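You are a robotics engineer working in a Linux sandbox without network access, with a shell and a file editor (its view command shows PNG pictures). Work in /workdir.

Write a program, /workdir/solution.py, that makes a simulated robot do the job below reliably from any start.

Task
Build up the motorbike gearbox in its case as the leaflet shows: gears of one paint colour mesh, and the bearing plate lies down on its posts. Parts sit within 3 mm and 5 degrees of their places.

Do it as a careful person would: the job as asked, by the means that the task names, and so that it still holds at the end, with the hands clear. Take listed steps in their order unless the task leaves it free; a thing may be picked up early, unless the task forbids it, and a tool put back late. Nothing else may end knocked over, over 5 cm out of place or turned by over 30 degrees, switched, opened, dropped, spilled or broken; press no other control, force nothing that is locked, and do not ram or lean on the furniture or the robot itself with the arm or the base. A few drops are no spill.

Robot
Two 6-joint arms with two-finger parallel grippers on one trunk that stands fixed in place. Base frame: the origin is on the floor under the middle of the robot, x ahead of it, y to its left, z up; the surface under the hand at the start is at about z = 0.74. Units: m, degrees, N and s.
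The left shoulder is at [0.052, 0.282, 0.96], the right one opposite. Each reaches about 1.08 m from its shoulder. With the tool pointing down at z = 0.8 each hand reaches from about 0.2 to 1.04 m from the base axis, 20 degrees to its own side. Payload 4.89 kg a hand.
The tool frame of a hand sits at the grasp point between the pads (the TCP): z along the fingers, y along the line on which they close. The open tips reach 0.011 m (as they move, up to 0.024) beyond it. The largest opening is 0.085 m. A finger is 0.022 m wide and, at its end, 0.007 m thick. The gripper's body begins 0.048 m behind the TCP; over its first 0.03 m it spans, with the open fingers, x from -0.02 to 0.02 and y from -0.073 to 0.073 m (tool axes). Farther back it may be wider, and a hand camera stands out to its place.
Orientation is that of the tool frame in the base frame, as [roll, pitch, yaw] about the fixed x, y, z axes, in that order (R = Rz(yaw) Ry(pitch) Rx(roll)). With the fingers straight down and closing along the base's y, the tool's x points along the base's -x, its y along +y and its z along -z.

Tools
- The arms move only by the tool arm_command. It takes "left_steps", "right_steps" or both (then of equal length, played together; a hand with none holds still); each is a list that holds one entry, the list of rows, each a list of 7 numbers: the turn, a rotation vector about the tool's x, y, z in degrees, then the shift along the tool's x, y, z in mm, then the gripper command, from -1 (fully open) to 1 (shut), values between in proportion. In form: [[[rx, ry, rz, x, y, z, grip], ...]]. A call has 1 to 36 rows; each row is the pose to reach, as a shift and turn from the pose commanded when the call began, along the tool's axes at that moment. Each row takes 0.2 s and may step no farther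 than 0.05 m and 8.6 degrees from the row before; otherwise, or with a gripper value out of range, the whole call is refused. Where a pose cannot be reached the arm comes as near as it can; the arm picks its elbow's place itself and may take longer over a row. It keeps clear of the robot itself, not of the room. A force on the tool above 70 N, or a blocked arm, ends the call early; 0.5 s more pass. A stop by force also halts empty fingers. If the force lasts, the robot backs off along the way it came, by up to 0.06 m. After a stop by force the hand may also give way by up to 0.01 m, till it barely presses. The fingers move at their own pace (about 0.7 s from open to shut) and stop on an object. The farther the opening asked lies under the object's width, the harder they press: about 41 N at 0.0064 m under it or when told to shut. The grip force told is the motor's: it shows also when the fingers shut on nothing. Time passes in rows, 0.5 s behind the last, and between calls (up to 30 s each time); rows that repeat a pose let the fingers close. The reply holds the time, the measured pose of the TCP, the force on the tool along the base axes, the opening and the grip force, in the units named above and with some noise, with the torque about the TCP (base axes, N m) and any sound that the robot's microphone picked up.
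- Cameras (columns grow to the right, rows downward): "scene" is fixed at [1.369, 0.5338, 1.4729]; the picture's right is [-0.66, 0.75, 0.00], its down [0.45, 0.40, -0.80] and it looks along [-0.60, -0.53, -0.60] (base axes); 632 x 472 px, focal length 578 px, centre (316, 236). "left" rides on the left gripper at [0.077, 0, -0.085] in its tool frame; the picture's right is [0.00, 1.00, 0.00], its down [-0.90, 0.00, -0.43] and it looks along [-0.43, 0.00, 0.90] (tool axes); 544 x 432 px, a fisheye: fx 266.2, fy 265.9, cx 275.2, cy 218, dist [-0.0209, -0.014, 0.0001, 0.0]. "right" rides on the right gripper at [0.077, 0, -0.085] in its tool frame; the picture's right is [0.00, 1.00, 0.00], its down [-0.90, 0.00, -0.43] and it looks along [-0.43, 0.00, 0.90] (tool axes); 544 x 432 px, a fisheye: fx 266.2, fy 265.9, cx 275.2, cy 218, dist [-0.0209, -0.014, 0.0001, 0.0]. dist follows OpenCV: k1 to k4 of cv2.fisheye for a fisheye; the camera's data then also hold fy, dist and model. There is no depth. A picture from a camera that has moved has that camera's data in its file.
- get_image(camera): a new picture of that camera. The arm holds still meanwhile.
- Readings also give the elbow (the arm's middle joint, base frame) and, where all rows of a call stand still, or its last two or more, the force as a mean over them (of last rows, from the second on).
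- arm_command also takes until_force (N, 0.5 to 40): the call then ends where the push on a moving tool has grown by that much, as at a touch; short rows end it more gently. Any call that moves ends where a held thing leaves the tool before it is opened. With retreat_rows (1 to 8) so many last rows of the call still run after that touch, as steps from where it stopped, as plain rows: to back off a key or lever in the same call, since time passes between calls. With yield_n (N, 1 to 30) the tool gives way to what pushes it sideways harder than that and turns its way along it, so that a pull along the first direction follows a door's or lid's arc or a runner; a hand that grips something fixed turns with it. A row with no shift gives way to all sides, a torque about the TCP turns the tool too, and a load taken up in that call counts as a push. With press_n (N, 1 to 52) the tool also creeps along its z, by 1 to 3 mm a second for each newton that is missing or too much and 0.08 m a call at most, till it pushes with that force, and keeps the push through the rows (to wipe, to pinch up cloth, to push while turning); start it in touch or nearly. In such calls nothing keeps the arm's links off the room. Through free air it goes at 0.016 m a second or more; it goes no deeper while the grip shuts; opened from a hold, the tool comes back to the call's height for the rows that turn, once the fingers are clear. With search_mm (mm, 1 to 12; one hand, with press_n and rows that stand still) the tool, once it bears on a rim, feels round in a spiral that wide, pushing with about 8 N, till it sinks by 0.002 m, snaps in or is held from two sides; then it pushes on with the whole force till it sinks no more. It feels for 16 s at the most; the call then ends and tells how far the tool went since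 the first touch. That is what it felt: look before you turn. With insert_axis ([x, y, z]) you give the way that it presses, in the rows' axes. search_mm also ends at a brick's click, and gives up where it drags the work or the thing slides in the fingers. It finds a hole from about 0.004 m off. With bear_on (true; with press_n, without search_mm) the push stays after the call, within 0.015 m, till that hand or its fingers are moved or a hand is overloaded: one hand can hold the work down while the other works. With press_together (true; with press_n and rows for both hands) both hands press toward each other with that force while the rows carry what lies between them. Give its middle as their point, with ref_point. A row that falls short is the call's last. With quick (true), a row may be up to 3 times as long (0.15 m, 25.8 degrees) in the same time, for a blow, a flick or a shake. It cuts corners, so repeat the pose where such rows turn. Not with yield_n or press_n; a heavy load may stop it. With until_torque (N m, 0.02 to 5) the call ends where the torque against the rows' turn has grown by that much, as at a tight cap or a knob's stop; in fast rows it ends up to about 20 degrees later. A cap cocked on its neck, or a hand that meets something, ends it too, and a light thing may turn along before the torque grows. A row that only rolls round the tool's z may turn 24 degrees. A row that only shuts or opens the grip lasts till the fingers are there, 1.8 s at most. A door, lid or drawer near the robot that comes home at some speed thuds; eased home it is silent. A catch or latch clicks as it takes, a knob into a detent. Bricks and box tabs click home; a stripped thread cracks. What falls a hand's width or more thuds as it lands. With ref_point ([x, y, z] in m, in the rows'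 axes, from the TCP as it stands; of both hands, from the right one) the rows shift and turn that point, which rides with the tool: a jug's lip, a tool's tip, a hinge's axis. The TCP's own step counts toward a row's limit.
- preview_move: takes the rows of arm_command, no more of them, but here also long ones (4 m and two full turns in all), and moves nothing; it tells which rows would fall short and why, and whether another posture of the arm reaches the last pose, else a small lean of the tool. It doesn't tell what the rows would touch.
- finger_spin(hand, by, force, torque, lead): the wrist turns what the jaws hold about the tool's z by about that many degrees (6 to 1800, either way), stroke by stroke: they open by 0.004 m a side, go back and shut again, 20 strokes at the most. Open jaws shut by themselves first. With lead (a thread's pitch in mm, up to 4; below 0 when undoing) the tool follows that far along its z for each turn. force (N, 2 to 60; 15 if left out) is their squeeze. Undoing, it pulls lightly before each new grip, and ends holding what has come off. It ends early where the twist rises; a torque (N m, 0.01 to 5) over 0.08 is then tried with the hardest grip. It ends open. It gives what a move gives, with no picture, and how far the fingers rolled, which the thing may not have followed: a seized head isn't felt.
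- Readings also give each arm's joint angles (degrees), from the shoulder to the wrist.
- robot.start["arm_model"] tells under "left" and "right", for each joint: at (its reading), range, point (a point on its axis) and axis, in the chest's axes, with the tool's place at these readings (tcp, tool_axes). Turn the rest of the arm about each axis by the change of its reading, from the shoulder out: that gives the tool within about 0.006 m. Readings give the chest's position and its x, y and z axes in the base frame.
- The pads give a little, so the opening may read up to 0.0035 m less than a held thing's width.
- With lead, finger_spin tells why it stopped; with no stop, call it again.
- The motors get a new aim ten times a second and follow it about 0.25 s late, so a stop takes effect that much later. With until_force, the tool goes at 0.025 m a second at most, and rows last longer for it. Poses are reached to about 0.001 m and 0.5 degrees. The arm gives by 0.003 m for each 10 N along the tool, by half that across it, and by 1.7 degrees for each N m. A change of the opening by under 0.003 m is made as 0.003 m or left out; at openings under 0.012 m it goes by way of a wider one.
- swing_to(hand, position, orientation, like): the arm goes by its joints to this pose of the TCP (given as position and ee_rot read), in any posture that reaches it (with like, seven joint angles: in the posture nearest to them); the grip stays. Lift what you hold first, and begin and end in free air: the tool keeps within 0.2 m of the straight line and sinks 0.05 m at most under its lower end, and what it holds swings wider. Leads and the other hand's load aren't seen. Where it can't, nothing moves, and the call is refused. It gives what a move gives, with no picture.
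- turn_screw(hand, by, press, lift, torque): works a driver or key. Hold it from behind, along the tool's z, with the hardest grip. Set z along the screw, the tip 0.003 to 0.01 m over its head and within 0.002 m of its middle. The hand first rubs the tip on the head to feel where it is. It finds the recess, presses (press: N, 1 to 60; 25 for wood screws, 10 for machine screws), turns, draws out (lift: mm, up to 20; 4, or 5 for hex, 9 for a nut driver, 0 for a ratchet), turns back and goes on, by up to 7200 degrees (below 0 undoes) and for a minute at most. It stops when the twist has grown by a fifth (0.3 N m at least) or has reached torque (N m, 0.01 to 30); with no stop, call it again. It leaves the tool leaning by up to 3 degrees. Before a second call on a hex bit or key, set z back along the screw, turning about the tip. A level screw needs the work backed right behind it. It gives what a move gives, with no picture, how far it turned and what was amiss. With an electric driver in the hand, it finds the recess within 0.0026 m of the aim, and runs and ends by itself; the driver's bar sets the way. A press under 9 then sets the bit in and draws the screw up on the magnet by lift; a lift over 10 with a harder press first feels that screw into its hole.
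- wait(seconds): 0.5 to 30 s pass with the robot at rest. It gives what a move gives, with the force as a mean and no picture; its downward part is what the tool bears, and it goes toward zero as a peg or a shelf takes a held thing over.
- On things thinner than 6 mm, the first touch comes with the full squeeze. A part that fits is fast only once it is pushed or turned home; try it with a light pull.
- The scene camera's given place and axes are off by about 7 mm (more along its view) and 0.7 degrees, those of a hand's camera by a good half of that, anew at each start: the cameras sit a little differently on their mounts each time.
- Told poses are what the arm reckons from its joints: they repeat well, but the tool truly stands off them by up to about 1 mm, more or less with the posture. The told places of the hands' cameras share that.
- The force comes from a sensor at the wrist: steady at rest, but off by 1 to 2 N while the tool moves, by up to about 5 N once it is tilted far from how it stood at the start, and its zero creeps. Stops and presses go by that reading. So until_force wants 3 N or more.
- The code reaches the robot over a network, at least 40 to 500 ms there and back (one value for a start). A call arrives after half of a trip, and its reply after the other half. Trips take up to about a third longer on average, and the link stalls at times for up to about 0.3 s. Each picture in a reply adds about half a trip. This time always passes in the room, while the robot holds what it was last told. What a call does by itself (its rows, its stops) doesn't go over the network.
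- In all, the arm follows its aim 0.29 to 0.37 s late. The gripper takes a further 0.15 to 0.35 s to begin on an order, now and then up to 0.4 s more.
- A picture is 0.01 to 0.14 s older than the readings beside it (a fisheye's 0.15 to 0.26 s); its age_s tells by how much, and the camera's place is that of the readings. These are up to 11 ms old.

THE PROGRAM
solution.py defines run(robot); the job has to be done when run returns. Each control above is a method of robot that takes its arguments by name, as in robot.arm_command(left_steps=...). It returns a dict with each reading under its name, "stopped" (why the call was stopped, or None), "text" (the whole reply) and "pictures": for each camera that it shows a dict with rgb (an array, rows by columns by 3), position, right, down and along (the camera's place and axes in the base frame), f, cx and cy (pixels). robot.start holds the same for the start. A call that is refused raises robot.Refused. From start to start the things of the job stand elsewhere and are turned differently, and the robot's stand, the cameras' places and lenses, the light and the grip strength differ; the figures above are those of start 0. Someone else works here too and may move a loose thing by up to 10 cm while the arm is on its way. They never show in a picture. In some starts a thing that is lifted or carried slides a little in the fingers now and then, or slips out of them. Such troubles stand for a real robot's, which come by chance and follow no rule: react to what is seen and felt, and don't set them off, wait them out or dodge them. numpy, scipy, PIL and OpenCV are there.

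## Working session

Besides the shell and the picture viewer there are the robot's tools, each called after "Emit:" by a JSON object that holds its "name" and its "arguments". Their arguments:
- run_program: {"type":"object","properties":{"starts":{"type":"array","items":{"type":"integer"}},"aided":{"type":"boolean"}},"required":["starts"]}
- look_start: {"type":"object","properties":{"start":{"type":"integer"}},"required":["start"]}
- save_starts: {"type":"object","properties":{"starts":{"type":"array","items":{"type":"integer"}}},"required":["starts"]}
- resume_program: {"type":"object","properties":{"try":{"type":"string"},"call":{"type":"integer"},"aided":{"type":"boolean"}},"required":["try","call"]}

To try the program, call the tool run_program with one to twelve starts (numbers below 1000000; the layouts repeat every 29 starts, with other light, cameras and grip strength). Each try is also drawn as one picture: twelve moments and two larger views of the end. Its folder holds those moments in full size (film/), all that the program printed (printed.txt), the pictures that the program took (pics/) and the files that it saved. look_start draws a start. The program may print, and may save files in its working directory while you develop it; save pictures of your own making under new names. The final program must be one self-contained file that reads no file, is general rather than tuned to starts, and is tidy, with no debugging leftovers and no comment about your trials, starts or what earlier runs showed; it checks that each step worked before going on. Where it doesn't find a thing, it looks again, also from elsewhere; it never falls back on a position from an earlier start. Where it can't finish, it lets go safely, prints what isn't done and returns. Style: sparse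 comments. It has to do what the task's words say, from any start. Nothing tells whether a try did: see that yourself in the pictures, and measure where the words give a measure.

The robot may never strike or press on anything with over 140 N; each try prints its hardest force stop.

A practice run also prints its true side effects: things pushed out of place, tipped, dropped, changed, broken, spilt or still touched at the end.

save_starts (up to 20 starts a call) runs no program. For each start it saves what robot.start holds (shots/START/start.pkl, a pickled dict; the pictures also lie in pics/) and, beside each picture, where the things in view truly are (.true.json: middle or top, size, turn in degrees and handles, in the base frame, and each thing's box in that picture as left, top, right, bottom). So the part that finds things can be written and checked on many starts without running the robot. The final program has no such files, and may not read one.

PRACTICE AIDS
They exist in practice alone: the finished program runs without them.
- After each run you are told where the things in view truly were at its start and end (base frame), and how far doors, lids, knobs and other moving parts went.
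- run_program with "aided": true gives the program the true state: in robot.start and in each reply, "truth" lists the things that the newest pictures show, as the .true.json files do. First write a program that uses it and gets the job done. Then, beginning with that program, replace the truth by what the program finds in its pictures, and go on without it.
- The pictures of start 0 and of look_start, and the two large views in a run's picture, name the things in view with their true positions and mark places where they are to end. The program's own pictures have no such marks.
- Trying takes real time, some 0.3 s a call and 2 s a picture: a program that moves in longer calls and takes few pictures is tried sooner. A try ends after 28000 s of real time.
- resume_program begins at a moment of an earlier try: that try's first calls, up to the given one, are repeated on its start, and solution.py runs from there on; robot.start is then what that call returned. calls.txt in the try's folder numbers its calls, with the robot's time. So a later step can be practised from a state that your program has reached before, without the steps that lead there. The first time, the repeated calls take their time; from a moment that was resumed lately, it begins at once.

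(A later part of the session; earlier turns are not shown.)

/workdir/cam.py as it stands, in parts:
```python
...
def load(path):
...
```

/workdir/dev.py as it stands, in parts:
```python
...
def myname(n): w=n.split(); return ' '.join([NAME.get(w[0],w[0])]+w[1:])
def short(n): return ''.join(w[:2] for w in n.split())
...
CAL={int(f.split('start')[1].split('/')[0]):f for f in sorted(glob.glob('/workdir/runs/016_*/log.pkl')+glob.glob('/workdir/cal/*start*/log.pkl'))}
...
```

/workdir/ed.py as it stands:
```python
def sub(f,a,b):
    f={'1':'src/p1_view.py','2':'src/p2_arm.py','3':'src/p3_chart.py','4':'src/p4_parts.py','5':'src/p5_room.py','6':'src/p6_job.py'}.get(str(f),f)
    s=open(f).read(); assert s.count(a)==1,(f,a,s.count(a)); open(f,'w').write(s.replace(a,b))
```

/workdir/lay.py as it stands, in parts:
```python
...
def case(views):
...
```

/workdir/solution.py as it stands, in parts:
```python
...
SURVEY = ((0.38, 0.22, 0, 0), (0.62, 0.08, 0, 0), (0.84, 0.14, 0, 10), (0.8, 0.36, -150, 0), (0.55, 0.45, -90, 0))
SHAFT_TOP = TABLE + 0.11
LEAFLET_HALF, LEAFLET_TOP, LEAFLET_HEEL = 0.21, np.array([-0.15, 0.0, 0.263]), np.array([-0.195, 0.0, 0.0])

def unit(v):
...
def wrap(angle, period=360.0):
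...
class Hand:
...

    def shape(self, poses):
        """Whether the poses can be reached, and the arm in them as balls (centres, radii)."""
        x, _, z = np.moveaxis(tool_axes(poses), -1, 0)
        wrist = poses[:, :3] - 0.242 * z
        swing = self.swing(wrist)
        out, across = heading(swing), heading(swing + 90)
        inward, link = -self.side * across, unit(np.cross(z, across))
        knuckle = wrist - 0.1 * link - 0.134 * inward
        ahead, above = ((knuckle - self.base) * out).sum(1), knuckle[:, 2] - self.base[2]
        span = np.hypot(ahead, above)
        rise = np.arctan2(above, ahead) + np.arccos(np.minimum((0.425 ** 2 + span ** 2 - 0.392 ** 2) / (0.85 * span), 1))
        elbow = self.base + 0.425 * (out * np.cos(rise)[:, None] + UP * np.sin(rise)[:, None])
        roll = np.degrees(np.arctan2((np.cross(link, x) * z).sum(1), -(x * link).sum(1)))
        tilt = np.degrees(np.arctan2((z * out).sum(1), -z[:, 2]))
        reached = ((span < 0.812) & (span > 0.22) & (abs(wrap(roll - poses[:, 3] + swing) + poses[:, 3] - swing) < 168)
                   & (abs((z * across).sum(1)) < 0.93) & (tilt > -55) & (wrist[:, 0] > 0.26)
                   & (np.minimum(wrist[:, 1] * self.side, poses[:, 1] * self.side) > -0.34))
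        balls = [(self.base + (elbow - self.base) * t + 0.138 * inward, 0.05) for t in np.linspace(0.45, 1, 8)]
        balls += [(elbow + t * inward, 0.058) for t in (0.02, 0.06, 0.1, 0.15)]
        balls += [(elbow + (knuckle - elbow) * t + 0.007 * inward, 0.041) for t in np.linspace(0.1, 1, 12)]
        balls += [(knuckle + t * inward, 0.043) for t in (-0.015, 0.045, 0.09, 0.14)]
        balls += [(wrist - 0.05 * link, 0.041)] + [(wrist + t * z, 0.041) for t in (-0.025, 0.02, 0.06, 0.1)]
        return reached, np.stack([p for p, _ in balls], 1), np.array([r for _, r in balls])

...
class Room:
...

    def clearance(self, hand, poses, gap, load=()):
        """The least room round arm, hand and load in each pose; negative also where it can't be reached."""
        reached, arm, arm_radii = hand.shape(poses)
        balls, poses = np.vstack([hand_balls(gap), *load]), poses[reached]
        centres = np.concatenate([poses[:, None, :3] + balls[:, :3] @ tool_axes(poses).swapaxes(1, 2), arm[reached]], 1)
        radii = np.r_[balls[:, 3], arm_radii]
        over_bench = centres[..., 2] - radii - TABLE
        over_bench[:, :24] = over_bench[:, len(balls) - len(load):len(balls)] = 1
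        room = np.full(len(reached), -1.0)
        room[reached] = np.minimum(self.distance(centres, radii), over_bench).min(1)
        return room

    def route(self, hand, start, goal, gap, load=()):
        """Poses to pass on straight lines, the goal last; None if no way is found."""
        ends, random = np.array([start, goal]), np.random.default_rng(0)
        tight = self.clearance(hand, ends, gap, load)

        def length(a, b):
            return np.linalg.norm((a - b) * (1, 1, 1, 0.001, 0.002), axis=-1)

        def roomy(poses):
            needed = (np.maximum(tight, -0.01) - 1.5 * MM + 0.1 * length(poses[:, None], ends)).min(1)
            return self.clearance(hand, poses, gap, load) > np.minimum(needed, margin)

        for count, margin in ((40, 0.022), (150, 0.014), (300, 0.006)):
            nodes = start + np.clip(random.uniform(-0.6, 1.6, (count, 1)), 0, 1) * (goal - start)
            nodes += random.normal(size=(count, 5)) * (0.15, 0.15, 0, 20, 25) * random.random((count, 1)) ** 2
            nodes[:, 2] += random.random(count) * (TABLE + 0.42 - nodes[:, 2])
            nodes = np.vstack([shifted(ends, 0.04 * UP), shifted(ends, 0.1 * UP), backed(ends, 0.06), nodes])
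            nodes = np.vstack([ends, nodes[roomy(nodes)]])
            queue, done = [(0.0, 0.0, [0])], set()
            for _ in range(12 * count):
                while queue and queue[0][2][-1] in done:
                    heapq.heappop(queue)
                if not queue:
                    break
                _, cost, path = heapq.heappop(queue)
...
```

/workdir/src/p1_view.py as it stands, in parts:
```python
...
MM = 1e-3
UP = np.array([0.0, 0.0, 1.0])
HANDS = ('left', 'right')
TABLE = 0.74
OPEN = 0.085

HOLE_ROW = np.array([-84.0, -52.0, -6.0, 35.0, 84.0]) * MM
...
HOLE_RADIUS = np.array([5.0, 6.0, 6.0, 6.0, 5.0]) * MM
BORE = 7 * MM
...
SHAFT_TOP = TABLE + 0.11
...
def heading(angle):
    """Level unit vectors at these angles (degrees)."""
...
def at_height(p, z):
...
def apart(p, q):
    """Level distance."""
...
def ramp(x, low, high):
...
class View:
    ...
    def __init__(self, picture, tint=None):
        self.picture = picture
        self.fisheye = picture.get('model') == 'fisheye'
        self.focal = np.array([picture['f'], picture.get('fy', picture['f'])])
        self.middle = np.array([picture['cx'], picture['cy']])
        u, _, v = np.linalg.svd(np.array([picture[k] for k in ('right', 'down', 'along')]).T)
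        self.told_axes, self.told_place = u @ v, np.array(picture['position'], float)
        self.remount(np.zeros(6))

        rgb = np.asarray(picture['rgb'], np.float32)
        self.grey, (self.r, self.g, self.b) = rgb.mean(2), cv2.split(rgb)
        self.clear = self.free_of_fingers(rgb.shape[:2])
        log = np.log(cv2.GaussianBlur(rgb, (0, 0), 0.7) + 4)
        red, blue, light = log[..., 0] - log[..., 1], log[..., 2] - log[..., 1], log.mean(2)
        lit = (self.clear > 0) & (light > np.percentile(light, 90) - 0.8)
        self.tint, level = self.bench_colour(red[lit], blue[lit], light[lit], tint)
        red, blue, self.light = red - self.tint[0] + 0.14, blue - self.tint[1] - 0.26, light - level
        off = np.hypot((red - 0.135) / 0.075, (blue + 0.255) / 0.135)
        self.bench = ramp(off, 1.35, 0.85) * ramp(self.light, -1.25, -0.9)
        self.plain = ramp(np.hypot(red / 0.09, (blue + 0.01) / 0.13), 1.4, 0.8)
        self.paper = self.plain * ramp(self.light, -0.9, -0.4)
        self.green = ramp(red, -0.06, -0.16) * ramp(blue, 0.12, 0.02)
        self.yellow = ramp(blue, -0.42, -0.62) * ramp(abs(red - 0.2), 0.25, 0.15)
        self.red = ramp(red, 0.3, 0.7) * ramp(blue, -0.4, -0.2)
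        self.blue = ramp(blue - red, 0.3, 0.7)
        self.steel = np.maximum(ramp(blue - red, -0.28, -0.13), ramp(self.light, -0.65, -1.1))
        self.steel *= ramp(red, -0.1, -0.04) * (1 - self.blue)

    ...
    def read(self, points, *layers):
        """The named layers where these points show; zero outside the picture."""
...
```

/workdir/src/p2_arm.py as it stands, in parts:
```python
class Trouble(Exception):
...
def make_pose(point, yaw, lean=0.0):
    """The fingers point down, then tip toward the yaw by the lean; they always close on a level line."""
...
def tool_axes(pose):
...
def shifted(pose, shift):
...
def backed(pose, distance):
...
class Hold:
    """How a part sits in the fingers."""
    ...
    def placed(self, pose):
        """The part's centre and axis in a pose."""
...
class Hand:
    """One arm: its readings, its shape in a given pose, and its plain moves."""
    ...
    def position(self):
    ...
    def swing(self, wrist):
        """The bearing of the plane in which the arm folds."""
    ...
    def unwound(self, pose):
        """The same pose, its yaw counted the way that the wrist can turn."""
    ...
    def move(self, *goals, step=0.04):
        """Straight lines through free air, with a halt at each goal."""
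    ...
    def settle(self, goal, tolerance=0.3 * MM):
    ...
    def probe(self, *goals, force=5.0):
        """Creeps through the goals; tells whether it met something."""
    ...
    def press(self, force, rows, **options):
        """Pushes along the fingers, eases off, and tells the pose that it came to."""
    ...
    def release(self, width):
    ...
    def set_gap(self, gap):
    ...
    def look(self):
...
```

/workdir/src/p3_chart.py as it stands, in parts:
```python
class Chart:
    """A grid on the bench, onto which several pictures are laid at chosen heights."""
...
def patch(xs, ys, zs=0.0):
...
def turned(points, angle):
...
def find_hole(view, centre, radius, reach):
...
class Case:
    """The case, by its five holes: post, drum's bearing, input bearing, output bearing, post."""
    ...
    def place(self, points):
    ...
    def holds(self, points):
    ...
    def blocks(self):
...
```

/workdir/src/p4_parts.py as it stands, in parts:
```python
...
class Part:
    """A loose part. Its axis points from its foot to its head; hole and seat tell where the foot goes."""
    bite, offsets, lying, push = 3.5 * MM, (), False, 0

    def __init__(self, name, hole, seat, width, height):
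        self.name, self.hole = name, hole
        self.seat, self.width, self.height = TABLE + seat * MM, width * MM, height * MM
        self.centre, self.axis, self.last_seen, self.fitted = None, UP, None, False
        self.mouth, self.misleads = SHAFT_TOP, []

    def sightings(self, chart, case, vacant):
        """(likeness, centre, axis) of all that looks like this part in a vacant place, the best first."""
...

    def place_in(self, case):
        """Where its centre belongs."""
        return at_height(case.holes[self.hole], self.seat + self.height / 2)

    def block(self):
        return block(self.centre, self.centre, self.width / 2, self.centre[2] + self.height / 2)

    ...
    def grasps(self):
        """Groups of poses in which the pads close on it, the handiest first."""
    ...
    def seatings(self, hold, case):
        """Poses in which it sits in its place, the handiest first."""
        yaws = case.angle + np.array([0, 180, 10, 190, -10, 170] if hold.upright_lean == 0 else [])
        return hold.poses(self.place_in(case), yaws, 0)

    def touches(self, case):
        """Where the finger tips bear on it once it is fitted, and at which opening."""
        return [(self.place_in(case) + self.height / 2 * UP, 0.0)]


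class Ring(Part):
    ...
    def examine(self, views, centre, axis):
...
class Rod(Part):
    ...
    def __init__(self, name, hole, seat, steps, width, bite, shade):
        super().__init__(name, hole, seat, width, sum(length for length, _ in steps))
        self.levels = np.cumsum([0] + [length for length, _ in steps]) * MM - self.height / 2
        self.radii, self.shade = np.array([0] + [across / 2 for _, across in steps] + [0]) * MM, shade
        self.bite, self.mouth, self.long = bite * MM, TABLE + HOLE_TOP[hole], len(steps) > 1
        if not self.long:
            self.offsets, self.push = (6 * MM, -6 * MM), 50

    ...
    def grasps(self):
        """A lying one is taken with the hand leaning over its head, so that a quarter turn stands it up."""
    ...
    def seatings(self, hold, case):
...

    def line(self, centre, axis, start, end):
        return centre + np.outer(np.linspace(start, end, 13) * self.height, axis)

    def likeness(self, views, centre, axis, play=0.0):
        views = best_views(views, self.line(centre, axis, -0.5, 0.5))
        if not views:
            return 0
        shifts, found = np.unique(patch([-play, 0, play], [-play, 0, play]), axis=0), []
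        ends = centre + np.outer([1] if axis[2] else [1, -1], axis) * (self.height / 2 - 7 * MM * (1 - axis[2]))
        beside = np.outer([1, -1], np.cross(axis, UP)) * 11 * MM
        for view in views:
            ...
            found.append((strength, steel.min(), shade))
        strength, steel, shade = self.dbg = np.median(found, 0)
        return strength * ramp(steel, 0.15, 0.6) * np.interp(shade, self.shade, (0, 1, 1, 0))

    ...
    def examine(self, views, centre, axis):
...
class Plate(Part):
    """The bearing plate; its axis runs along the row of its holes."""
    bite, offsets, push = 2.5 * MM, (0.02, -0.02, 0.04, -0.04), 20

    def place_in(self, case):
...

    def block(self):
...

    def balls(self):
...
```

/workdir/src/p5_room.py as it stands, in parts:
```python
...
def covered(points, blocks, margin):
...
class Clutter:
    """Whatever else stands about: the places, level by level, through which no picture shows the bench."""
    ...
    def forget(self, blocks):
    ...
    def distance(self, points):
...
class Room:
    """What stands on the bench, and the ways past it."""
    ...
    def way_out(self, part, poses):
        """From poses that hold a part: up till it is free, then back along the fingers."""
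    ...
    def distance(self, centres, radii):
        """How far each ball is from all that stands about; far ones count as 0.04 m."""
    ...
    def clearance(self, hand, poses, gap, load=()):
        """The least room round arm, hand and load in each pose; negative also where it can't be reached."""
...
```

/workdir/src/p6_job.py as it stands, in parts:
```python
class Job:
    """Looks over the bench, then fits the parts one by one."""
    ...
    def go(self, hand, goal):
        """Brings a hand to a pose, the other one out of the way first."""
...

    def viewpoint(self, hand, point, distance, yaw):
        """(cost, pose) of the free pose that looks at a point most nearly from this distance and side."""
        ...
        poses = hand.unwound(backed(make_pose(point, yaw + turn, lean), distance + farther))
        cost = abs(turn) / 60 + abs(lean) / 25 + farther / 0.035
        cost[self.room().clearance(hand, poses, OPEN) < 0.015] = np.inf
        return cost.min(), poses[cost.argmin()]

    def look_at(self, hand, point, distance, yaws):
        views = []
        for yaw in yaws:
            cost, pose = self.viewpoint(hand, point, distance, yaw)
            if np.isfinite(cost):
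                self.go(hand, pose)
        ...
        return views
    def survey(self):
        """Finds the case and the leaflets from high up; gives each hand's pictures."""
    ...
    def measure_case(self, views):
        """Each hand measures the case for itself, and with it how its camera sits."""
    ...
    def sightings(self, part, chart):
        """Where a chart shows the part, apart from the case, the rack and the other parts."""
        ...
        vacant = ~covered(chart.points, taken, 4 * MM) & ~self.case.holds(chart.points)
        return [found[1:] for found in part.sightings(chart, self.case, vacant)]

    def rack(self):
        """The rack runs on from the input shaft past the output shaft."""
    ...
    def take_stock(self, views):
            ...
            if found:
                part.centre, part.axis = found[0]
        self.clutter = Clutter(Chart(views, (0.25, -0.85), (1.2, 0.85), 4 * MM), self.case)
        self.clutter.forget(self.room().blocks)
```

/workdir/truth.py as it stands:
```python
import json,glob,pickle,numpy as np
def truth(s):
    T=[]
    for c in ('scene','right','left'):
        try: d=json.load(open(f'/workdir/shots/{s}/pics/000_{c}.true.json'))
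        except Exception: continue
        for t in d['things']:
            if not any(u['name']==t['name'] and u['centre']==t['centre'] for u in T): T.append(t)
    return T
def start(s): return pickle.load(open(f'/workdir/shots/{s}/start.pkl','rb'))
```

```bash
cd /workdir && python3 - <<'E'
from ed import *
sub(1,"self.steel *= ramp(red, -0.1, -0.04) * (1 - self.blue)","self.steel *= np.maximum(ramp(red, -0.1, -0.04), ramp(red + blue, -0.16, -0.06)) * (1 - self.blue)")
sub(4,"= self.dbg = ","= ")
sub(4,"    bite, offsets, lying, push = 3.5 * MM, (), False, 0\n","    bite, offsets, push, teeth = 3.5 * MM, (), 0, 0\n    lying = long = False\n")
sub(4,"    bite, offsets, push = 2.5 * MM, (0.02, -0.02, 0.04, -0.04), 20\n","    bite, offsets, push, long = 2.5 * MM, (0.02, -0.02, 0.04, -0.04), 20, True\n")
sub(4,'''    def touches(self, case):
        """Where''','''    def slide(self, view, centre, axis):
        """How far from this centre it shows in the fingers."""
        return np.zeros(3)

    def touches(self, case):
        """Where''')
sub(4,'''    def touches(self, case):
        return [(self.place_in(case) + self.height / 2 * UP, 0.018)]
''','''    def slide(self, view, centre, axis):
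        top = centre + self.height / 2 * UP
        bore = find_hole(view, top, BORE, 8 * MM)
        return np.zeros(3) if bore is None else bore - top

    def touches(self, case):
        return [(self.place_in(case) + self.height / 2 * UP, 0.018)]
''')
sub(4,'''    def touches(self, case):
        return [(case.holes[k]''','''    def slide(self, view, centre, axis):
        holes = self.holes(centre, axis)
        found = [find_hole(view, hole, radius, 8 * MM) for hole, radius in zip(holes, HOLE_RADIUS)]
        return np.median([f - hole for f, hole in zip(found, holes) if f is not None] or [np.zeros(3)], 0)

    def touches(self, case):
        return [(case.holes[k]''')
E
cat >> src/p6_job.py <<'E'

    def can_seat(self, hand, hold):
        """The handiest free pose in which a held part sits in its place, if there is one."""
        part = hold.part
        poses = hand.unwound(part.seatings(hold, hand.case))
        poses[:, 2] = np.maximum(poses[:, 2], SHAFT_TOP - PALM if isinstance(part, Ring) else 0)
        room, way = self.room(part), np.linspace(0, SHAFT_TOP + 0.015 - part.seat, 4)
        free = np.min([room.clearance(hand, shifted(poses, rise * UP), part.width + 0.01) for rise in way], 0) > 0
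        return poses[free][0] if free.any() else None

    def choose_grasp(self, part, hands, groups=None):
        """(hand, poses from the grasp outward, whether it can be fitted as it is then held), or None."""
        room, tight = self.room(part), []
        for poses in list(part.grasps())[:groups]:
            options = []
            for hand in hands:
                way = np.array(room.way_out(part, hand.unwound(poses)))
                free = np.min([room.clearance(hand, stage, part.width + SPREAD) for stage in way], 0)
                merit = np.minimum(free, 0.012) - abs(way[0, :, 3] - hand.pose[3]) * 1e-5 + 2 * MM * (hand is self.hand)
                for k in np.argsort(-merit)[:2]:
                    if free[k] > 0.5 * MM:
                        direct = self.can_seat(hand, Hold(part, way[0, k], 0)) is not None
                        (options if free[k] > 3 * MM else tight).append((merit[k] + direct, hand, way[:, k], direct))
            if options:
                break
        return max(options or tight, key=lambda option: option[0])[1:] if options or tight else None

    def nearest_hand(self, point):
        return min(self.hands, key=lambda hand: apart(point, hand.base) - 0.1 * (hand is self.hand))

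    def leads(self, part):
        """Where the part may be: where it was, then whatever looks like it, ever farther from there."""
        if part.centre is not None:
            part.last_seen = part.centre
            yield part.centre, part.axis
        start = at_height(self.case.middle if part.last_seen is None else part.last_seen, TABLE)
        spots = self.case.middle + patch(np.arange(-2, 3) * 0.17, np.arange(-3, 4) * 0.17)
        for spot in [start] + sorted(spots, key=lambda s: apart(s, start)):
            hand = self.nearest_hand(spot)
            views = self.look_at(hand, spot, 0.17, hand.swing(spot) + np.array([-120, 0, 120]))
            if views:
                yield from self.sightings(part, Chart(views, spot - 0.2, spot + 0.2, 1.5 * MM))[:3]

    def find(self, part):
        """Measures the part from close by, with the hand that is to take it."""
        doubted = list(part.misleads)
        for centre, axis in self.leads(part):
            if sum(apart(centre, place) < 0.01 for place in doubted) >= 2:
                continue
            part.centre, part.axis = centre, axis
            grasp = self.choose_grasp(part, self.hands)
            hand = grasp[0] if grasp else self.nearest_hand(centre)
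            yaw = grasp[1][0, 3] if grasp else hand.swing(centre)
            yaws = [yaw - np.copysign(80, yaw - hand.swing(centre))] * isinstance(part, Rod) + [yaw]
            views = self.look_at(hand, centre, 0.1 if part.long else 0.07, yaws, part)
            likeness, part.centre, part.axis = part.inspect(views, self.case)
            if likeness > 0.42:
                self.clutter.forget([part.block()] + self.rack())
                return hand
            doubted.append(centre)
            part.centre = None
        raise Trouble(f'the {part.name} was not found')

    def take(self, hand, part, way):
        grasp, lifted, clear = way
        self.go(hand, backed(clear, 0.005))
        hand.set_gap(part.width + SPREAD)
        if hand.probe(lifted, grasp) and np.linalg.norm(hand.position - grasp[:3]) > 2.5 * MM:
            hand.move(backed(hand.pose, 0.02))
            raise Trouble(f'the fingers met something on their way to the {part.name}')
        pose = hand.pose
        hand.set_gap(0)
        if not -2.5 * MM < hand.gap - part.width < 1.2 * MM:
            part.misleads.append(part.centre)
            hand.release(max(hand.gap, part.width))
            hand.move(lifted, clear)
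            raise Trouble(f'the fingers did not close on the {part.name}')
        hand.hold, part.centre = Hold(part, pose, hand.gap), None
        hand.move(*(shifted(stage, pose[:3] - grasp[:3]) for stage in way[1:]), step=0.015)

    def set_down(self, hand):
        """Stands the held part on a free spot, or lays it there, so that it can be taken better."""
        hold, room = hand.hold, self.room()
        part, spots = hold.part, self.case.middle + patch(np.arange(-0.24, 0.25, 0.03), np.arange(-0.36, 0.37, 0.03))
        spots = spots[(room.distance(spots + 5 * MM * UP, part.width / 2) > 0.03) & ~self.case.holds(spots)]
        spots = sorted(spots, key=lambda s: apart(s, hand.position) + apart(s, self.case.middle) + apart(s, hand.base))
        for lean, groups in ((hold.upright_lean, 1), (hold.pose[4], 4)):
            rest = part.height / 2 if lean == hold.upright_lean else part.width / 2
            for spot in spots[:40]:
                poses = hand.unwound(hold.poses(spot + rest * UP, np.arange(0, 360, 15), lean))
                free = np.min([room.clearance(hand, stage, part.width + SPREAD, hold.balls)
                               for stage in (poses, shifted(poses, 0.03 * UP), backed(poses, 0.04))], 0)
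                for pose in sorted(poses[free > 6 * MM], key=lambda p: abs(p[3] - hand.pose[3]))[:12:3]:
                    part.centre, part.axis = hold.placed(pose)
                    again = self.choose_grasp(part, self.hands, groups)
                    part.centre = None
                    if again and (again[2] or part.lying):
                        self.go(hand, shifted(pose, 0.03 * UP))
                        hand.probe(shifted(pose, -4 * MM * UP), force=3.5)
                        if hand.position[2] - pose[2] < 9 * MM:
                            part.centre, part.axis = hold.placed(pose)
                            hand.release(part.width + 6 * MM)
                            return hand.move(backed(hand.pose, 0.04), step=0.015)
                        break
        raise Trouble(f'there is no free spot for the {part.name}')

    def lower(self, hand, part, seated):
        """Feels the held part into its hole or onto its shaft, and a gear into mesh."""
        def rise():
            return hand.position[2] - seated[2]

        mouth = part.mouth - hand.hold.placed(seated)[0][2] + part.height / 2
        slide = part.slide(hand.look(), *hand.hold.placed(hand.pose)) @ heading(seated[3])
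        for along, across in TRIES:
            aim = shifted(seated, turned(np.array([along * MM - slide, across * MM, 0]), seated[3]))
            if not hand.probe(shifted(aim, (mouth + 8 * MM) * UP)):
                hand.settle(shifted(aim, (mouth + 8 * MM) * UP))
                hand.probe(shifted(aim, -MM * UP), force=6)
            if part.tight:
                hand.press(40, 10, search_mm=4)
                return
            if rise() < mouth - 4 * MM:
                break
            hand.move(shifted(hand.pose, 8 * MM * UP))
        else:
            raise Trouble(f'the {part.name} does not go in')
        for turn in (1, -1, 2, -2, 3, -3, 0.5, -0.5, 1.5, -1.5, 2.5, -2.5) if part.teeth else ():
            if rise() > 7 * MM:
                hand.move(shifted(hand.pose, 2 * MM * UP), make_pose(aim[:3] + (rise() + 2 * MM) * UP, aim[3] + turn * 60 / part.teeth))
                hand.probe(make_pose(aim[:3] - MM * UP, hand.pose[3]), force=6)

    def press_home(self, hand, part):
        """Bears on the fitted part with the finger tips; tells how far it stands above its place."""
        heights = []
        for point, gap in part.touches(hand.case):
            poses = hand.unwound(make_pose(point + TIPS * UP, hand.case.angle + np.array([0, 180])))
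            above = shifted(poses, (SHAFT_TOP + 0.018 - point[2]) * UP)
            k = np.argmin(abs(poses[:, 3] - hand.pose[3]) + 360 * (self.room().clearance(hand, above, gap) < 0))
            self.go(hand, above[k])
            hand.set_gap(gap)
            hand.settle(above[k], 0.6 * MM)
            hand.probe(shifted(poses[k], -5 * MM * UP))
            height = hand.position[2] - poses[k, 2]
            if height > (-3 * MM if part.tight else 1.5 * MM):
                height = hand.press(part.push, 12)[2] - poses[k, 2]
            hand.move(shifted(hand.pose, 0.01 * UP), above[k])
            heights.append(height)
        return max(heights, key=abs)

    def seat(self, hand, part, seated):
        above = shifted(seated, (SHAFT_TOP + 0.015 - part.seat) * UP)
        self.go(hand, above)
        try:
            self.lower(hand, part, seated)
        except Slipped as trouble:
            print(f'{trouble} over its place')
        hand.release(part.width)
        hand.move(shifted(hand.pose, (SHAFT_TOP + 0.018 + TIPS - hand.position[2]) * UP), step=0.02)
        height = self.press_home(hand, part)
        part.last_seen, part.fitted = part.place_in(hand.case), abs(height) < 2.2 * MM
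        if height > -2.2 * MM:
            part.centre, part.axis = part.last_seen + height * UP, part.axis_in(hand.case)
        if not part.fitted:
            raise Trouble(f'the {part.name} is not home: the fingers felt {height / MM:+.0f} mm')

    def attempt(self, part):
        stuck = part.centre is not None and apart(part.centre, part.place_in(self.hand.case)) < MM
        hand = self.hand if stuck else self.find(part)
        grasp = self.choose_grasp(part, [hand])
        if grasp is None:
            raise Trouble(f'the {part.name} cannot be taken where it is')
        self.take(hand, part, grasp[1])
        seated = self.can_seat(hand, hand.hold)
        if seated is not None:
            self.seat(hand, part, seated)

    def fit(self, part):
        for _ in range(12):
            try:
                if self.hand.hold:
                    self.set_down(self.hand)
                self.attempt(part)
            except Trouble as trouble:
                print(f'{trouble}; trying again')
            if part.fitted:
                return
        raise Trouble(f'the {part.name} could not be fitted')

    def build(self):
        views = self.survey()
        self.measure_case(views)
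        self.take_stock(sum(views.values(), []))
        for k in (14, 1, 0):
            self.find(self.parts[k])
        self.rack_block = self.rack()
        for part in self.parts:
            self.fit(part)

    def finish(self):
        self.go(self.hand, self.hand.rest)


def run(robot):
    job = Job(robot)
    try:
        job.build()
    except Trouble as trouble:
        print(f'Stopped: {trouble}. Not fitted:', ', '.join(part.name for part in job.parts if not part.fitted))
    job.finish()
E
python3 - <<'E'
from ed import *
sub(1,"OPEN = 0.085\n","OPEN, SPREAD, TIPS, PALM = 0.085, 0.012, 0.0243, 0.0455\nTRIES = ((0, 0), (2, 0), (-2, 0), (0, 1.5), (0, -1.5), (4, 0), (-4, 0), (6, 0), (-6, 0))\n")
sub(4,"    bite, offsets, push, teeth = 3.5 * MM, (), 0, 0\n    lying = long = False\n","    bite, offsets, push, teeth = 3.5 * MM, (), 12, 0\n    lying = long = tight = False\n")
sub(4,"self.offsets, self.push = (6 * MM, -6 * MM), 50","self.offsets, self.push, self.tight = (6 * MM, -6 * MM), 50, True")
sub(4,'''    def place_in(self, case):
        """Where''','''    def inspect(self, views, case):
        """(likeness, centre, axis) from close by."""
        return self.examine(views, self.centre, self.axis)

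    def axis_in(self, case):
        return UP

    def place_in(self, case):
        """Where''')
sub(4,'''    def block(self):
        ends = self.holes''','''    def axis_in(self, case):
        return heading(case.angle)

    def block(self):
        ends = self.holes''')
sub(4,'''    def line(self, centre''','''    def inspect(self, views, case):
        ways = (1, -1) if self.lying and self.long else (1,)
        return max((self.examine(views, self.centre, way * self.axis) for way in ways), key=lambda found: found[0])

    def line(self, centre''')
sub(6,"def viewpoint(self, hand, point, distance, yaw):","def viewpoint(self, hand, point, distance, yaw, part):")
sub(6,"""        cost = abs(turn) / 60 + abs(lean) / 25 + farther / 0.035
""","""        sight = np.linspace(point, poses[:, :3] + tool_axes(poses) @ CAMERA, 20)[2:]
        hidden = self.room(part).distance(sight, 0).min(0) < 6 * MM
        cost = abs(turn) / 60 + abs(lean) / 25 + farther / 0.035 + 2 * hidden * (part is not None)
""")
sub(6,"def look_at(self, hand, point, distance, yaws):","def look_at(self, hand, point, distance, yaws, part=None):")
sub(6,"self.viewpoint(hand, point, distance, yaw)\n","self.viewpoint(hand, point, distance, yaw, part)\n")
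sub(1,"TRIES =","CAMERA = np.array([0.077, 0.0, -0.085])\nTRIES =")
E
cat > src/x_dbg.py <<'E'


# ---- debug tail ----
import pickle, time as _t, builtins
np.set_printoptions(precision=1, suppress=True, linewidth=220, legacy='1.25')
_F = open('dbg.txt', 'w'); _S = dict(calls=0, t=0, truth=None, log=[], job=None, t0=_t.time())
def L(*a): builtins.print('%d %.0fs' % (_S['calls'], _S['t']), *a, file=_F, flush=True)
def print(*a): builtins.print('#%d' % _S['calls'], *a); L('!!', *a)
_N = {'first': 'white', 'second': 'yellow', 'third': 'red', 'fourth': 'blue'}
def _true(name, near):
    T = [t for t in _S['truth'] or [] if ' '.join(_N.get(w, w) for w in t['name'].split()) == name]
    if not T: return '-'
    t = min(T, key=lambda t: np.linalg.norm(t['centre'] - near)); return 'true%s tilt %s yaw %s' % ((t['centre'] - near) * 1e3, t['tilt'], t['yaw'])
def _p(p): return np.r_[p[:3] * 1e3, p[3:]]
class _R:
    def __init__(s, r): s.r, s.start, s.Refused = r, r.start, r.Refused
    def __getattr__(s, n):
        def f(**k):
            r = getattr(s.r, n)(**k); _S['calls'] += 1; _S['t'] = r.get('time_s', _S['t'])
            if n == 'get_image':
                _S['truth'] = r.get('truth'); p = dict(r['pictures'][k['camera']]); p['rgb'] = cv2.imencode('.png', p['rgb'])[1]
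                _S['log'].append((_S['calls'], k['camera'], p, r.get('truth')))
            elif 'press_n' in k or (r['stopped'] and 'as was asked' not in r['stopped']):
                h = 'left' if 'left_steps' in k else 'right'
                L('   ', {a: b for a, b in k.items() if 'steps' not in a}, np.array(r[h + '_position']) * 1e3, r[h + '_contact_force'], r[h + '_finger_gap'], (r['stopped'] or '')[:170], *[l[:200] for l in r['text'].split('\n') if l.startswith(('heard', 'search'))])
            return r
        return f
def _wrap(cls, name, after):
    f = cls.__dict__[name]
    def g(s, *a, **k):
        r = f(s, *a, **k); after(s, r, *a); return r
    setattr(cls, name, g)
for _c in (Part, Ring, Rod, Plate):
    if 'inspect' in _c.__dict__: _wrap(_c, 'inspect', lambda s, r, *a: L('inspect', s.name, '%.2f' % r[0], r[1] * 1e3, r[2].round(2).tolist(), _true(s.name, r[1])))
    if 'slide' in _c.__dict__: _wrap(_c, 'slide', lambda s, r, v, c, *a: L('  slide', np.asarray(r) * 1e3 if r is not None else r, _true(s.name, c)))
_wrap(Job, 'take', lambda s, r, h, p, w: L('  took', h.name, _p(w[0]), 'gap %.1f' % (h.gap * 1e3), 'hold', h.hold.centre * 1e3))
_wrap(Job, 'lower', lambda s, r, h, p, q: L('  lowered', _p(h.pose - q)))
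_wrap(Job, 'press_home', lambda s, r, *a: L('  felt %.1f' % (r * 1e3)))
_wrap(Job, 'set_down', lambda s, r, h, *a: L('  set down', _p(h.pose)))
_wrap(Job, 'take_stock', lambda s, r, *a: L('stock; missing:', [p.name for p in s.parts if p.centre is None], s.case.middle * 1e3, '%.1f' % s.case.angle))
_wrap(Job, '__init__', lambda s, r, *a: _S.update(job=s))
_run = run
def run(robot):
    try: _run(_R(robot))
    finally:
        j = _S['job']; L('end; real %.0f s, cpu %.0f' % (_t.time() - _S['t0'], _t.process_time()))
        pickle.dump(dict(pics=_S['log'], start=robot.start, mount={h.name: h.mount for h in j.hands}, tint={h.name: h.tint for h in j.hands},
                         cases={h.name: h.case and (h.case.middle, h.case.angle) for h in j.hands}, leaf=j.leaflets), open('log.pkl', 'wb'))
E
cat > kin.py <<'E'
"""kinematic dry run: perception replaced by truth, contacts faked"""
from dev import *
class R:
    Refused=KeyError
    def __init__(s,n): s.start=start(0); s.r={k:v for k,v in s.start.items() if k!='pictures'}; s.n=0
    def arm_command(s,**k):
        s.n+=1;h=[h for h in HANDS if h+'_steps' in k][0];row=np.array(k[h+'_steps'][0]);Q=Rotation.from_euler('xyz',s.r[h+'_ee_rot'],degrees=True)
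        d=np.diff(np.vstack([np.zeros(7),row]),axis=0);W=Rotation.from_rotvec(np.vstack([np.zeros(3),row[:,:3]]),degrees=True)
        assert len(row)<=36 and np.linalg.norm(d[:,3:6],axis=1).max()<50 and np.degrees((W[:-1].inv()*W[1:]).magnitude()).max()<8.6
        s.r[h+'_position']=s.r[h+'_position']+Q.apply(row[-1,3:6])*1e-3;s.r[h+'_ee_rot']=(Q*Rotation.from_rotvec(row[-1,:3],degrees=True)).as_euler('xyz',degrees=True)
        s.r[h+'_finger_gap']=max(.0425*(1-row[-1,6]),s.w);return dict(s.r,stopped=None)
for c in (Part,Rod): c.inspect=lambda s,v,c:(1,s.centre,s.axis)
for c in (Ring,Plate,Rod): c.slide=Part.slide
class FV:
    def mask_leaflets(s,*a): return s
Hand.look=lambda s:FV()
ph=Job.press_home;Job.press_home=lambda s,h,p:ph(s,h,p)*0
tk=Job.take
def take(s,h,p,w):
    s.robot.w=p.width;tk(s,h,p,w);O.append('%s:%s%s'%(short(p.name),h.name[0],'%+d'%w[0,4] if w[0,4] else ''))
Job.take=take
for n in map(int,sys.argv[1:]) if len(sys.argv)>1 else sorted(CAL):
    d=pickle.load(open(CAL[n],'rb'));r=R(n);r.w=0;j=Job(r);j.case=Case(*d['case']);j.fixed=j.case.blocks();T=truth(n%29);O=[];t0=time.time()
    j.clutter=Clutter.__new__(Clutter);j.leaflets,j.clutter.solid=pickle.load(open('v/stock%d.pkl'%n,'rb'));j.clutter.chart=Chart([],(0.25,-0.85),(1.2,0.85),4*MM)
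    for p in j.parts:
        t=[t for t in T if myname(t['name'])==p.name][0];T.remove(t);p.centre=np.array(t['centre'])
        if 'plate' in p.name: p.axis=heading(t['yaw'])
        elif t['tilt']>45: p.axis=heading(t['yaw']+90)
    j.rack_block=j.rack();j.clutter.forget(j.room().blocks)
    for h in j.hands: h.case=j.case;h.move(h.rest)
    for p in j.parts:
        try: j.fit(p)
        except Trouble as e: print(e);j.hand.hold=None
    j.finish();print(n,r.n,'%.0fs'%(time.time()-t0),*O)
E
python3 t6.py 5 11 21 & python3 kin.py 4 18 28 2>&1 | uniq -c; wait
```

```text
5 19s 3 3 cado 273.0 [ 0.681 -0.31   0.753]
11 20s 3 3 cado 119.0 [0.849 0.168 0.753]
21 18s 3 3 
      1 the white output gear could not be fitted
      1 the white input gear could not be fitted
      1 the yellow output gear could not be fitted
      1 the yellow input gear could not be fitted
      1 the red output gear could not be fitted
      1 the red input gear could not be fitted
      1 the blue input gear could not be fitted
      1 the blue output gear could not be fitted
      2 the thrust collar could not be fitted
      1 the case dowel could not be fitted
     12 the right arm finds no free way; trying again
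      1 the case dowel could not be fitted
      1 the bearing plate could not be fitted
      1 4 1643 26s insh:r oush:r whouge:l whouge:l whouge:l whouge:l whouge:l whouge:l whouge:l whouge:l whouge:l whouge:l whouge:l whouge:l whinge:l whinge:l whinge:l whinge:l whinge:l whinge:l whinge:l whinge:l whinge:l whinge:l whinge:l whinge:l yeouge:l yeouge:l yeouge:l yeouge:l yeouge:l yeouge:l yeouge:l yeouge:l yeouge:l yeouge:l yeouge:l yeouge:l yeinge:l yeinge:l yeinge:l yeinge:l yeinge:l yeinge:l yeinge:l yeinge:l yeinge:l yeinge:l yeinge:l yeinge:l reouge:l reouge:l reouge:l reouge:l reouge:l reouge:l reouge:l reouge:l reouge:l reouge:l reouge:l reouge:l reinge:l reinge:l reinge:l reinge:l reinge:l reinge:l reinge:l reinge:l reinge:l reinge:l reinge:l reinge:l blinge:l blinge:l blinge:l blinge:l blinge:l blinge:l blinge:l blinge:l blinge:l blinge:l blinge:l blinge:l blouge:l blouge:l blouge:l blouge:l blouge:l blouge:l blouge:l blouge:l blouge:l blouge:l blouge:l blouge:l thco:r thco:r thco:r thco:r thco:r thco:r thco:r thco:r thco:r thco:r thco:r thco:r thco:r thco:r thco:r thco:r thco:r thco:r thco:r thco:r thco:r thco:r thco:r thco:r cado:r cado:r cado:r cado:r cado:r cado:r cado:r cado:r cado:r cado:r cado:r cado:r sedr:l sedr:r-55 bepl:r bepl:r bepl:r bepl:r bepl:r bepl:r bepl:r bepl:r bepl:r bepl:r bepl:r bepl:r
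      1 the white output gear could not be fitted
      1 the white input gear could not be fitted
      1 the yellow output gear could not be fitted
      1 the yellow input gear could not be fitted
      1 the red output gear could not be fitted
      1 the red input gear could not be fitted
      1 the blue input gear could not be fitted
      1 the blue output gear could not be fitted
      2 the thrust collar could not be fitted
      2 the case dowel could not be fitted
      1 the bearing plate could not be fitted
      1 18 1748 22s insh:l oush:l whouge:r whouge:r whouge:r whouge:r whouge:r whouge:r whouge:r whouge:r whouge:r whouge:r whouge:r whouge:r whinge:r whinge:r whinge:r whinge:r whinge:r whinge:r whinge:r whinge:r whinge:r whinge:r whinge:r whinge:r yeouge:r yeouge:r yeouge:r yeouge:r yeouge:r yeouge:r yeouge:r yeouge:r yeouge:r yeouge:r yeouge:r yeouge:r yeinge:r-15 yeinge:r yeinge:r yeinge:r yeinge:r yeinge:r yeinge:r yeinge:r yeinge:r yeinge:r yeinge:r yeinge:r reouge:r+35 reouge:r reouge:r reouge:r reouge:r reouge:r reouge:r reouge:r reouge:r reouge:r reouge:r reouge:r reinge:r reinge:r reinge:r reinge:r reinge:r reinge:r reinge:r reinge:r reinge:r reinge:r reinge:r reinge:r blinge:r blinge:r blinge:r blinge:r blinge:r blinge:r blinge:r blinge:r blinge:r blinge:r blinge:r blinge:r blouge:r+5 blouge:r blouge:r blouge:r blouge:r blouge:r blouge:r blouge:r blouge:r blouge:r blouge:r blouge:r thco:l thco:l thco:l thco:l thco:l thco:l thco:l thco:l thco:l thco:l thco:l thco:l thco:r+5 thco:r thco:r thco:r thco:r thco:r thco:r thco:r thco:r thco:r thco:r thco:r cado:r cado:r-45 cado:r cado:r cado:r cado:r cado:r cado:r cado:r cado:r cado:r cado:r cado:r cado:r cado:r cado:r cado:r cado:r cado:r cado:r cado:r cado:r cado:r cado:r sedr:r bepl:l bepl:l bepl:l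 bepl:l bepl:l bepl:l bepl:l bepl:l bepl:l bepl:l bepl:l bepl:l
      1 the white output gear could not be fitted
      1 the white input gear could not be fitted
      1 the yellow output gear could not be fitted
      1 the yellow input gear could not be fitted
      1 the red output gear could not be fitted
      1 the red input gear could not be fitted
      1 the blue input gear could not be fitted
      1 the blue output gear could not be fitted
      2 the thrust collar could not be fitted
      2 the case dowel could not be fitted
      1 the bearing plate could not be fitted
      1 28 1757 22s insh:l oush:l whouge:r whouge:r whouge:r whouge:r whouge:r whouge:r whouge:r whouge:r whouge:r whouge:r whouge:r whouge:r whinge:r+5 whinge:r whinge:r whinge:r whinge:r whinge:r whinge:r whinge:r whinge:r whinge:r whinge:r whinge:r yeouge:r yeouge:r yeouge:r yeouge:r yeouge:r yeouge:r yeouge:r yeouge:r yeouge:r yeouge:r yeouge:r yeouge:r yeinge:r yeinge:r yeinge:r yeinge:r yeinge:r yeinge:r yeinge:r yeinge:r yeinge:r yeinge:r yeinge:r yeinge:r reouge:r reouge:r reouge:r reouge:r reouge:r reouge:r reouge:r reouge:r reouge:r reouge:r reouge:r reouge:r reinge:r reinge:r reinge:r reinge:r reinge:r reinge:r reinge:r reinge:r reinge:r reinge:r reinge:r reinge:r blinge:r blinge:r blinge:r blinge:r blinge:r blinge:r blinge:r blinge:r blinge:r blinge:r blinge:r blinge:r blouge:r blouge:r blouge:r blouge:r blouge:r blouge:r blouge:r blouge:r blouge:r blouge:r blouge:r blouge:r thco:r thco:r thco:r thco:r thco:r thco:r thco:r thco:r thco:r thco:r thco:r thco:r thco:l+25 thco:l thco:l thco:l thco:l thco:l thco:l thco:l thco:l thco:l thco:l thco:l cado:r cado:r cado:r cado:r cado:r cado:r cado:r cado:r cado:r cado:r cado:r cado:r cado:r cado:r cado:r cado:r cado:r cado:r cado:r cado:r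 cado:r cado:r cado:r cado:r sedr:r sedr:r+40 bepl:l bepl:l bepl:l bepl:l bepl:l bepl:l bepl:l bepl:l bepl:l bepl:l bepl:l bepl:l
```

```bash
cd /workdir && python3 - <<'E'
from ed import *
s=open('src/p4_parts.py').read().replace("hold.upright_lean == 0","abs(hold.upright_lean) < 2");open('src/p4_parts.py','w').write(s)
sub(6,"for found in part.sightings(chart, self.case, vacant)]","for found in part.sightings(chart, self.case, vacant) if not covered(found[1], taken, 4 * MM)]")
sub(6,"""                part.centre, part.axis = found[0]
""","""                part.centre, part.axis = found[0]
                part.hints = [centre for centre, _ in found[1:5]]
""")
sub(6,"for spot in [start] + sorted(spots, key=lambda s: apart(s, start)):","""hints = [at_height(hint, TABLE) for hint in part.hints if not covered(hint, self.room(part).blocks, 0)]
        for spot in [start] + hints + sorted(spots, key=lambda s: apart(s, start)):""")
sub(6,"""                self.clutter.forget([part.block()] + self.rack())
""","""                part.hints = []
                self.clutter.forget([part.block()] + self.rack())
""")
sub(4,"self.mouth, self.misleads = SHAFT_TOP, []","self.mouth, self.hints, self.misleads = SHAFT_TOP, [], []")
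sub('kin.py',"time.time()-t0),*O)","time.time()-t0),*[o for k,o in enumerate(O) if O[k-2:k]!=[o,o]])")
E
python3 kin.py 2>&1 | uniq -c
```

```text
     12 the right arm finds no free way; trying again
      1 the case dowel could not be fitted
      1 4 307 8s insh:r oush:r whouge:l whinge:l yeouge:l yeinge:l reouge:l reinge:l blinge:l blouge:l thco:r thco:r cado:r sedr:l sedr:r-55 sedr:r bepl:r
     12 the red output gear cannot be taken where it is; trying again
      1 the red output gear could not be fitted
      1 5 319 5s insh:l oush:l whouge:l whinge:l yeouge:r yeinge:l+15 yeinge:l reinge:l blinge:r blouge:r+25 blouge:r thco:l+10 thco:l thco:l cado:l cado:l-5 cado:l sedr:l bepl:l
     12 the thrust collar cannot be taken where it is; trying again
      1 the thrust collar could not be fitted
      1 11 333 5s insh:r oush:l whouge:r whinge:r+25 whinge:r yeouge:r+10 yeouge:r yeinge:r+25 yeinge:r reouge:r+20 reouge:r reinge:r blinge:r blouge:r thco:l cado:r cado:r sedr:r bepl:l bepl:r
      1 the left arm finds no free way; trying again
      1 Traceback (most recent call last):
      1   File "/workdir/kin.py", line 32, in <module>
      1     try: j.fit(p)
      1          ~~~~~^^^
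      1   File "/workdir/src/p6_job.py", line 292, in fit
      1     self.attempt(part)
      1     ~~~~~~~~~~~~^^^^^^
      1   File "/workdir/src/p6_job.py", line 278, in attempt
      1     hand = self.hand if stuck else self.find(part)
      1                                    ~~~~~~~~~^^^^^^
      1   File "/workdir/src/p6_job.py", line 156, in find
      1     for centre, axis in self.leads(part):
      1                         ~~~~~~~~~~^^^^^^
      1   File "/workdir/src/p6_job.py", line 151, in leads
      1     yield from self.sightings(part, Chart(views, spot - 0.2, spot + 0.2, 1.5 * MM))[:3]
      1                ~~~~~~~~~~~~~~^^^^^^^^^^^^^^^^^^^^^^^^^^^^^^^^^^^^^^^^^^^^^^^^^^^^^^
      1   File "/workdir/src/p6_job.py", line 84, in sightings
      1     return [found[1:] for found in part.sightings(chart, self.case, vacant) if not covered(found[1], taken, 4 * MM)]
      1                                    ~~~~~~~~~~~~~~^^^^^^^^^^^^^^^^^^^^^^^^^^
      1   File "/workdir/src/p4_parts.py", line 24, in sightings
      1     found = [self.examine(chart.views, *guess) for guess in self.guesses(chart, case, vacant)]
      1                                                             ~~~~~~~~~~~~^^^^^^^^^^^^^^^^^^^^^
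      1   File "/workdir/src/p4_parts.py", line 298, in guesses
      1     plain, bench = chart.mean(0.012, 'plain', 'bench')
      1                    ~~~~~~~~~~^^^^^^^^^^^^^^^^^^^^^^^^^
      1   File "/workdir/src/p3_chart.py", line 22, in mean
      1     clear, *values = view.read(points, 'clear', *layers)
      1                      ^^^^^^^^^
      1 AttributeError: 'FV' object has no attribute 'read'
```

```bash
cd /workdir && python3 - <<'E'
from ed import *
sub('kin.py',"Job.take=take\n","""Job.take=take
rt=Room.route
def route(s,h,a,b,g,l=()):
    r=rt(s,h,a,b,g,l)
    if r is None: print('no route',h.name,a,b,g,len(l),(s.clearance(h,np.linspace(a,b,12),g,l)*1e3).round())
    return r
Room.route=route
Job.sightings=lambda *a:[]
""")
E
python3 kin.py 4 18 21 28 2>&1 | awk '!s[$0]++'
```

```text
no route right [   0.94    -0.192    0.822 -150.     -10.   ] [   0.946   -0.189    0.823 -150.       0.   ] 0.085 0 [   40.    40.    40.    40.    40.    40.    40.    40.    40.    40.    40. -1000.]
the right arm finds no free way; trying again
the case dowel could not be fitted
4 307 9s insh:r oush:r whouge:l whinge:l yeouge:l yeinge:l reouge:l reinge:l blinge:l blouge:l thco:r thco:r cado:r sedr:l sedr:r-55 sedr:r bepl:r
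no route left [  0.788  -0.068   0.892 -88.428  -0.   ] [  0.79   -0.152   0.892 -88.428   0.   ] 0.05 0 [   30.    30.    30.    30.    27.    25. -1000. -1000. -1000. -1000. -1000. -1000.]
the left arm finds no free way; trying again
no route left [   1.019    0.092    0.87  -174.673  -40.   ] [  1.044   0.172   0.87  140.327 -40.   ] 0.085 0 [   24. -1000. -1000. -1000. -1000. -1000. -1000. -1000. -1000. -1000. -1000.    40.]
the bearing plate could not be fitted
18 1352 87s insh:l oush:l whouge:r whinge:r yeouge:r yeinge:r+15 yeinge:r reouge:r+35 reouge:r reinge:r blinge:r blouge:r+5 blouge:r thco:l thco:r+5 thco:r cado:r cado:r-50 cado:r cado:r sedr:r bepl:l
the case dowel cannot be taken where it is; trying again
21 329 5s insh:r oush:r whouge:r whinge:r yeouge:r-10 yeouge:r yeinge:r reouge:r+15 reouge:r reinge:r blinge:r blouge:r thco:r thco:r cado:l cado:r sedr:r-5 bepl:l bepl:r
28 310 3s insh:l oush:l whouge:r whinge:r+5 whinge:r yeouge:r yeinge:r reouge:r reinge:r blinge:r blouge:r thco:r thco:l+25 thco:l cado:r cado:r sedr:r sedr:l-55 bepl:l
```

```bash
cd /workdir && python3 - <<'E'
from ed import *
sub(2,"def shape(self, poses):","def shape(self, poses, slack):")
sub(2,"(span < 0.812) & (span > 0.22) & (abs(wrap(roll - poses[:, 3] + swing) + poses[:, 3] - swing) < 168)","(span < 0.812 + 0.003 * slack) & (span > 0.22) & (abs(roll) < 166 + 3 * slack)")
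sub(2,"        tilt = np.degrees(","        roll = wrap(roll - poses[:, 3] + swing) + poses[:, 3] - swing\n        tilt = np.degrees(")
sub(5,"def clearance(self, hand, poses, gap, load=()):","def clearance(self, hand, poses, gap, load=(), slack=0):")
sub(5,"hand.shape(poses)","hand.shape(poses, slack)")
sub(5,"tight = self.clearance(hand, ends, gap, load)","tight = self.clearance(hand, ends, gap, load, 1)\n        drawn_in = make_pose(ends[:, :3] - 0.15 * unit(ends[:, :3] - hand.base) + 0.05 * UP, ends[:, 3])")
sub(5,"self.clearance(hand, poses, gap, load) >","self.clearance(hand, poses, gap, load, 1) >")
sub(5,"backed(ends, 0.06), nodes]","backed(ends, 0.06), drawn_in, nodes]")
sub(6,"self.go(hand, backed(clear, 0.005))","self.go(hand, clear)")
s=open('src/p6_job.py').read()
a=s.index("        free = np.min([room.clearance(hand, shifted(poses, rise"); b=s.index("    def nearest_hand")
s=s[:a]+'''        free = np.min([room.clearance(hand, shifted(poses, rise * UP), part.width + 0.01) for rise in way], 0)
        free = np.minimum(free, MM if abs(hold.upright_lean) < 2 else 6 * MM)
        return poses[free.argmax()] if (free > 0).any() else None

    def choose_grasp(self, part, hands, groups=None):
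        """(hand, poses from the grasp outward, whether it can be fitted as it is then held), or None."""
        room, options = self.room(part), []
        for rank, poses in enumerate(list(part.grasps())[:groups]):
            for hand in hands:
                way = np.array(room.way_out(part, hand.unwound(poses)))
                free = np.min([room.clearance(hand, stage, part.width + SPREAD) for stage in way], 0)
                merit = np.minimum(free, 0.012) - abs(way[0, :, 3] - hand.pose[3]) * 1e-5 + 2 * MM * (hand is self.hand)
                for k in np.argsort(-merit)[:2]:
                    if free[k] > 0.5 * MM:
                        direct = self.can_seat(hand, Hold(part, way[0, k], 0)) is not None
                        options.append(((free[k] > 3 * MM, direct, -rank, merit[k]), (hand, way[:, k], direct)))
            if any(all(score[:2]) for score, _ in options):
                break
        return max(options, key=lambda option: option[0])[1] if options else None

'''+s[b:]
a=s.index("    def press_home"); b=s.index("    def seat(")
s=s[:a]+'''    def press_home(self, part):
        """Bears on the fitted part with the finger tips; tells how far it stands above its place."""
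        heights = []
        for hole, gap in part.touches():
            top, options = part.seat + part.height, []
            for hand in self.hands:
                poses = hand.unwound(make_pose(at_height(hand.case.holes[hole], OVER), hand.case.angle + np.array([0, 180])))
                cost = abs(poses[:, 3] - hand.pose[3]) + 400 * (hand is not self.hand)
                options += zip(cost + 1000 * (self.room().clearance(hand, poses, gap, (), 1) < 0), (hand, hand), poses)
            _, hand, above = min(options, key=lambda option: option[0])
            self.go(hand, above)
            hand.set_gap(gap)
            hand.settle(above, 0.6 * MM)
            hand.probe(make_pose(at_height(above, top + TIPS - 5 * MM), above[3]))
            height = hand.position[2] - TIPS - top
            if height > (-3 * MM if part.tight else 1.5 * MM):
                height = hand.press(part.push, 12)[2] - TIPS - top
            hand.move(above, step=0.02)
            heights.append(height)
        return max(heights, key=abs)

'''+s[b:]
open('src/p6_job.py','w').write(s)
sub(6,"(SHAFT_TOP + 0.018 + TIPS - hand.position[2])","(OVER - hand.position[2])")
sub(6,"self.press_home(hand, part)","self.press_home(part)")
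sub(1,"SHAFT_TOP = TABLE + 0.11\n","SHAFT_TOP, OVER = TABLE + 0.11, TABLE + 0.152\n")
sub(6,"""        for lean, groups in ((hold.upright_lean, 1), (hold.pose[4], 4)):
""","""        for lean, groups in ((hold.upright_lean, 1), (hold.pose[4], 4))[::-1 if part.long else 1]:
""")
sub(6,"(again[2] or part.lying)","(again[2] or part.lying and not part.long)")
sub('kin.py',"lambda s,h,p:ph(s,h,p)*0","lambda s,p:ph(s,p)*0")
E
python3 kin.py 2>&1 | awk '!s[$0]++'; cat > mk.sh <<'E'
cd /workdir; cat src/p*.py $1 > solution.py; python3 -m py_compile solution.py; rm -rf __pycache__/solution*
E
sh mk.sh src/x_dbg.py
```

```text
Traceback (most recent call last):
  File "/workdir/kin.py", line 39, in <module>
    try: j.fit(p)
         ~~~~~^^^
  File "/workdir/src/p6_job.py", line 295, in fit
    self.attempt(part)
    ~~~~~~~~~~~~^^^^^^
  File "/workdir/src/p6_job.py", line 288, in attempt
    self.seat(hand, part, seated)
    ~~~~~~~~~^^^^^^^^^^^^^^^^^^^^
  File "/workdir/src/p6_job.py", line 272, in seat
    height = self.press_home(part)
  File "/workdir/kin.py", line 17, in <lambda>
    ph=Job.press_home;Job.press_home=lambda s,p:ph(s,p)*0
                                                ~~^^^^^
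  File "/workdir/src/p6_job.py", line 245, in press_home
    for hole, gap in part.touches():
                     ~~~~~~~~~~~~^^
TypeError: Part.touches() missing 1 required positional argument: 'case'
```

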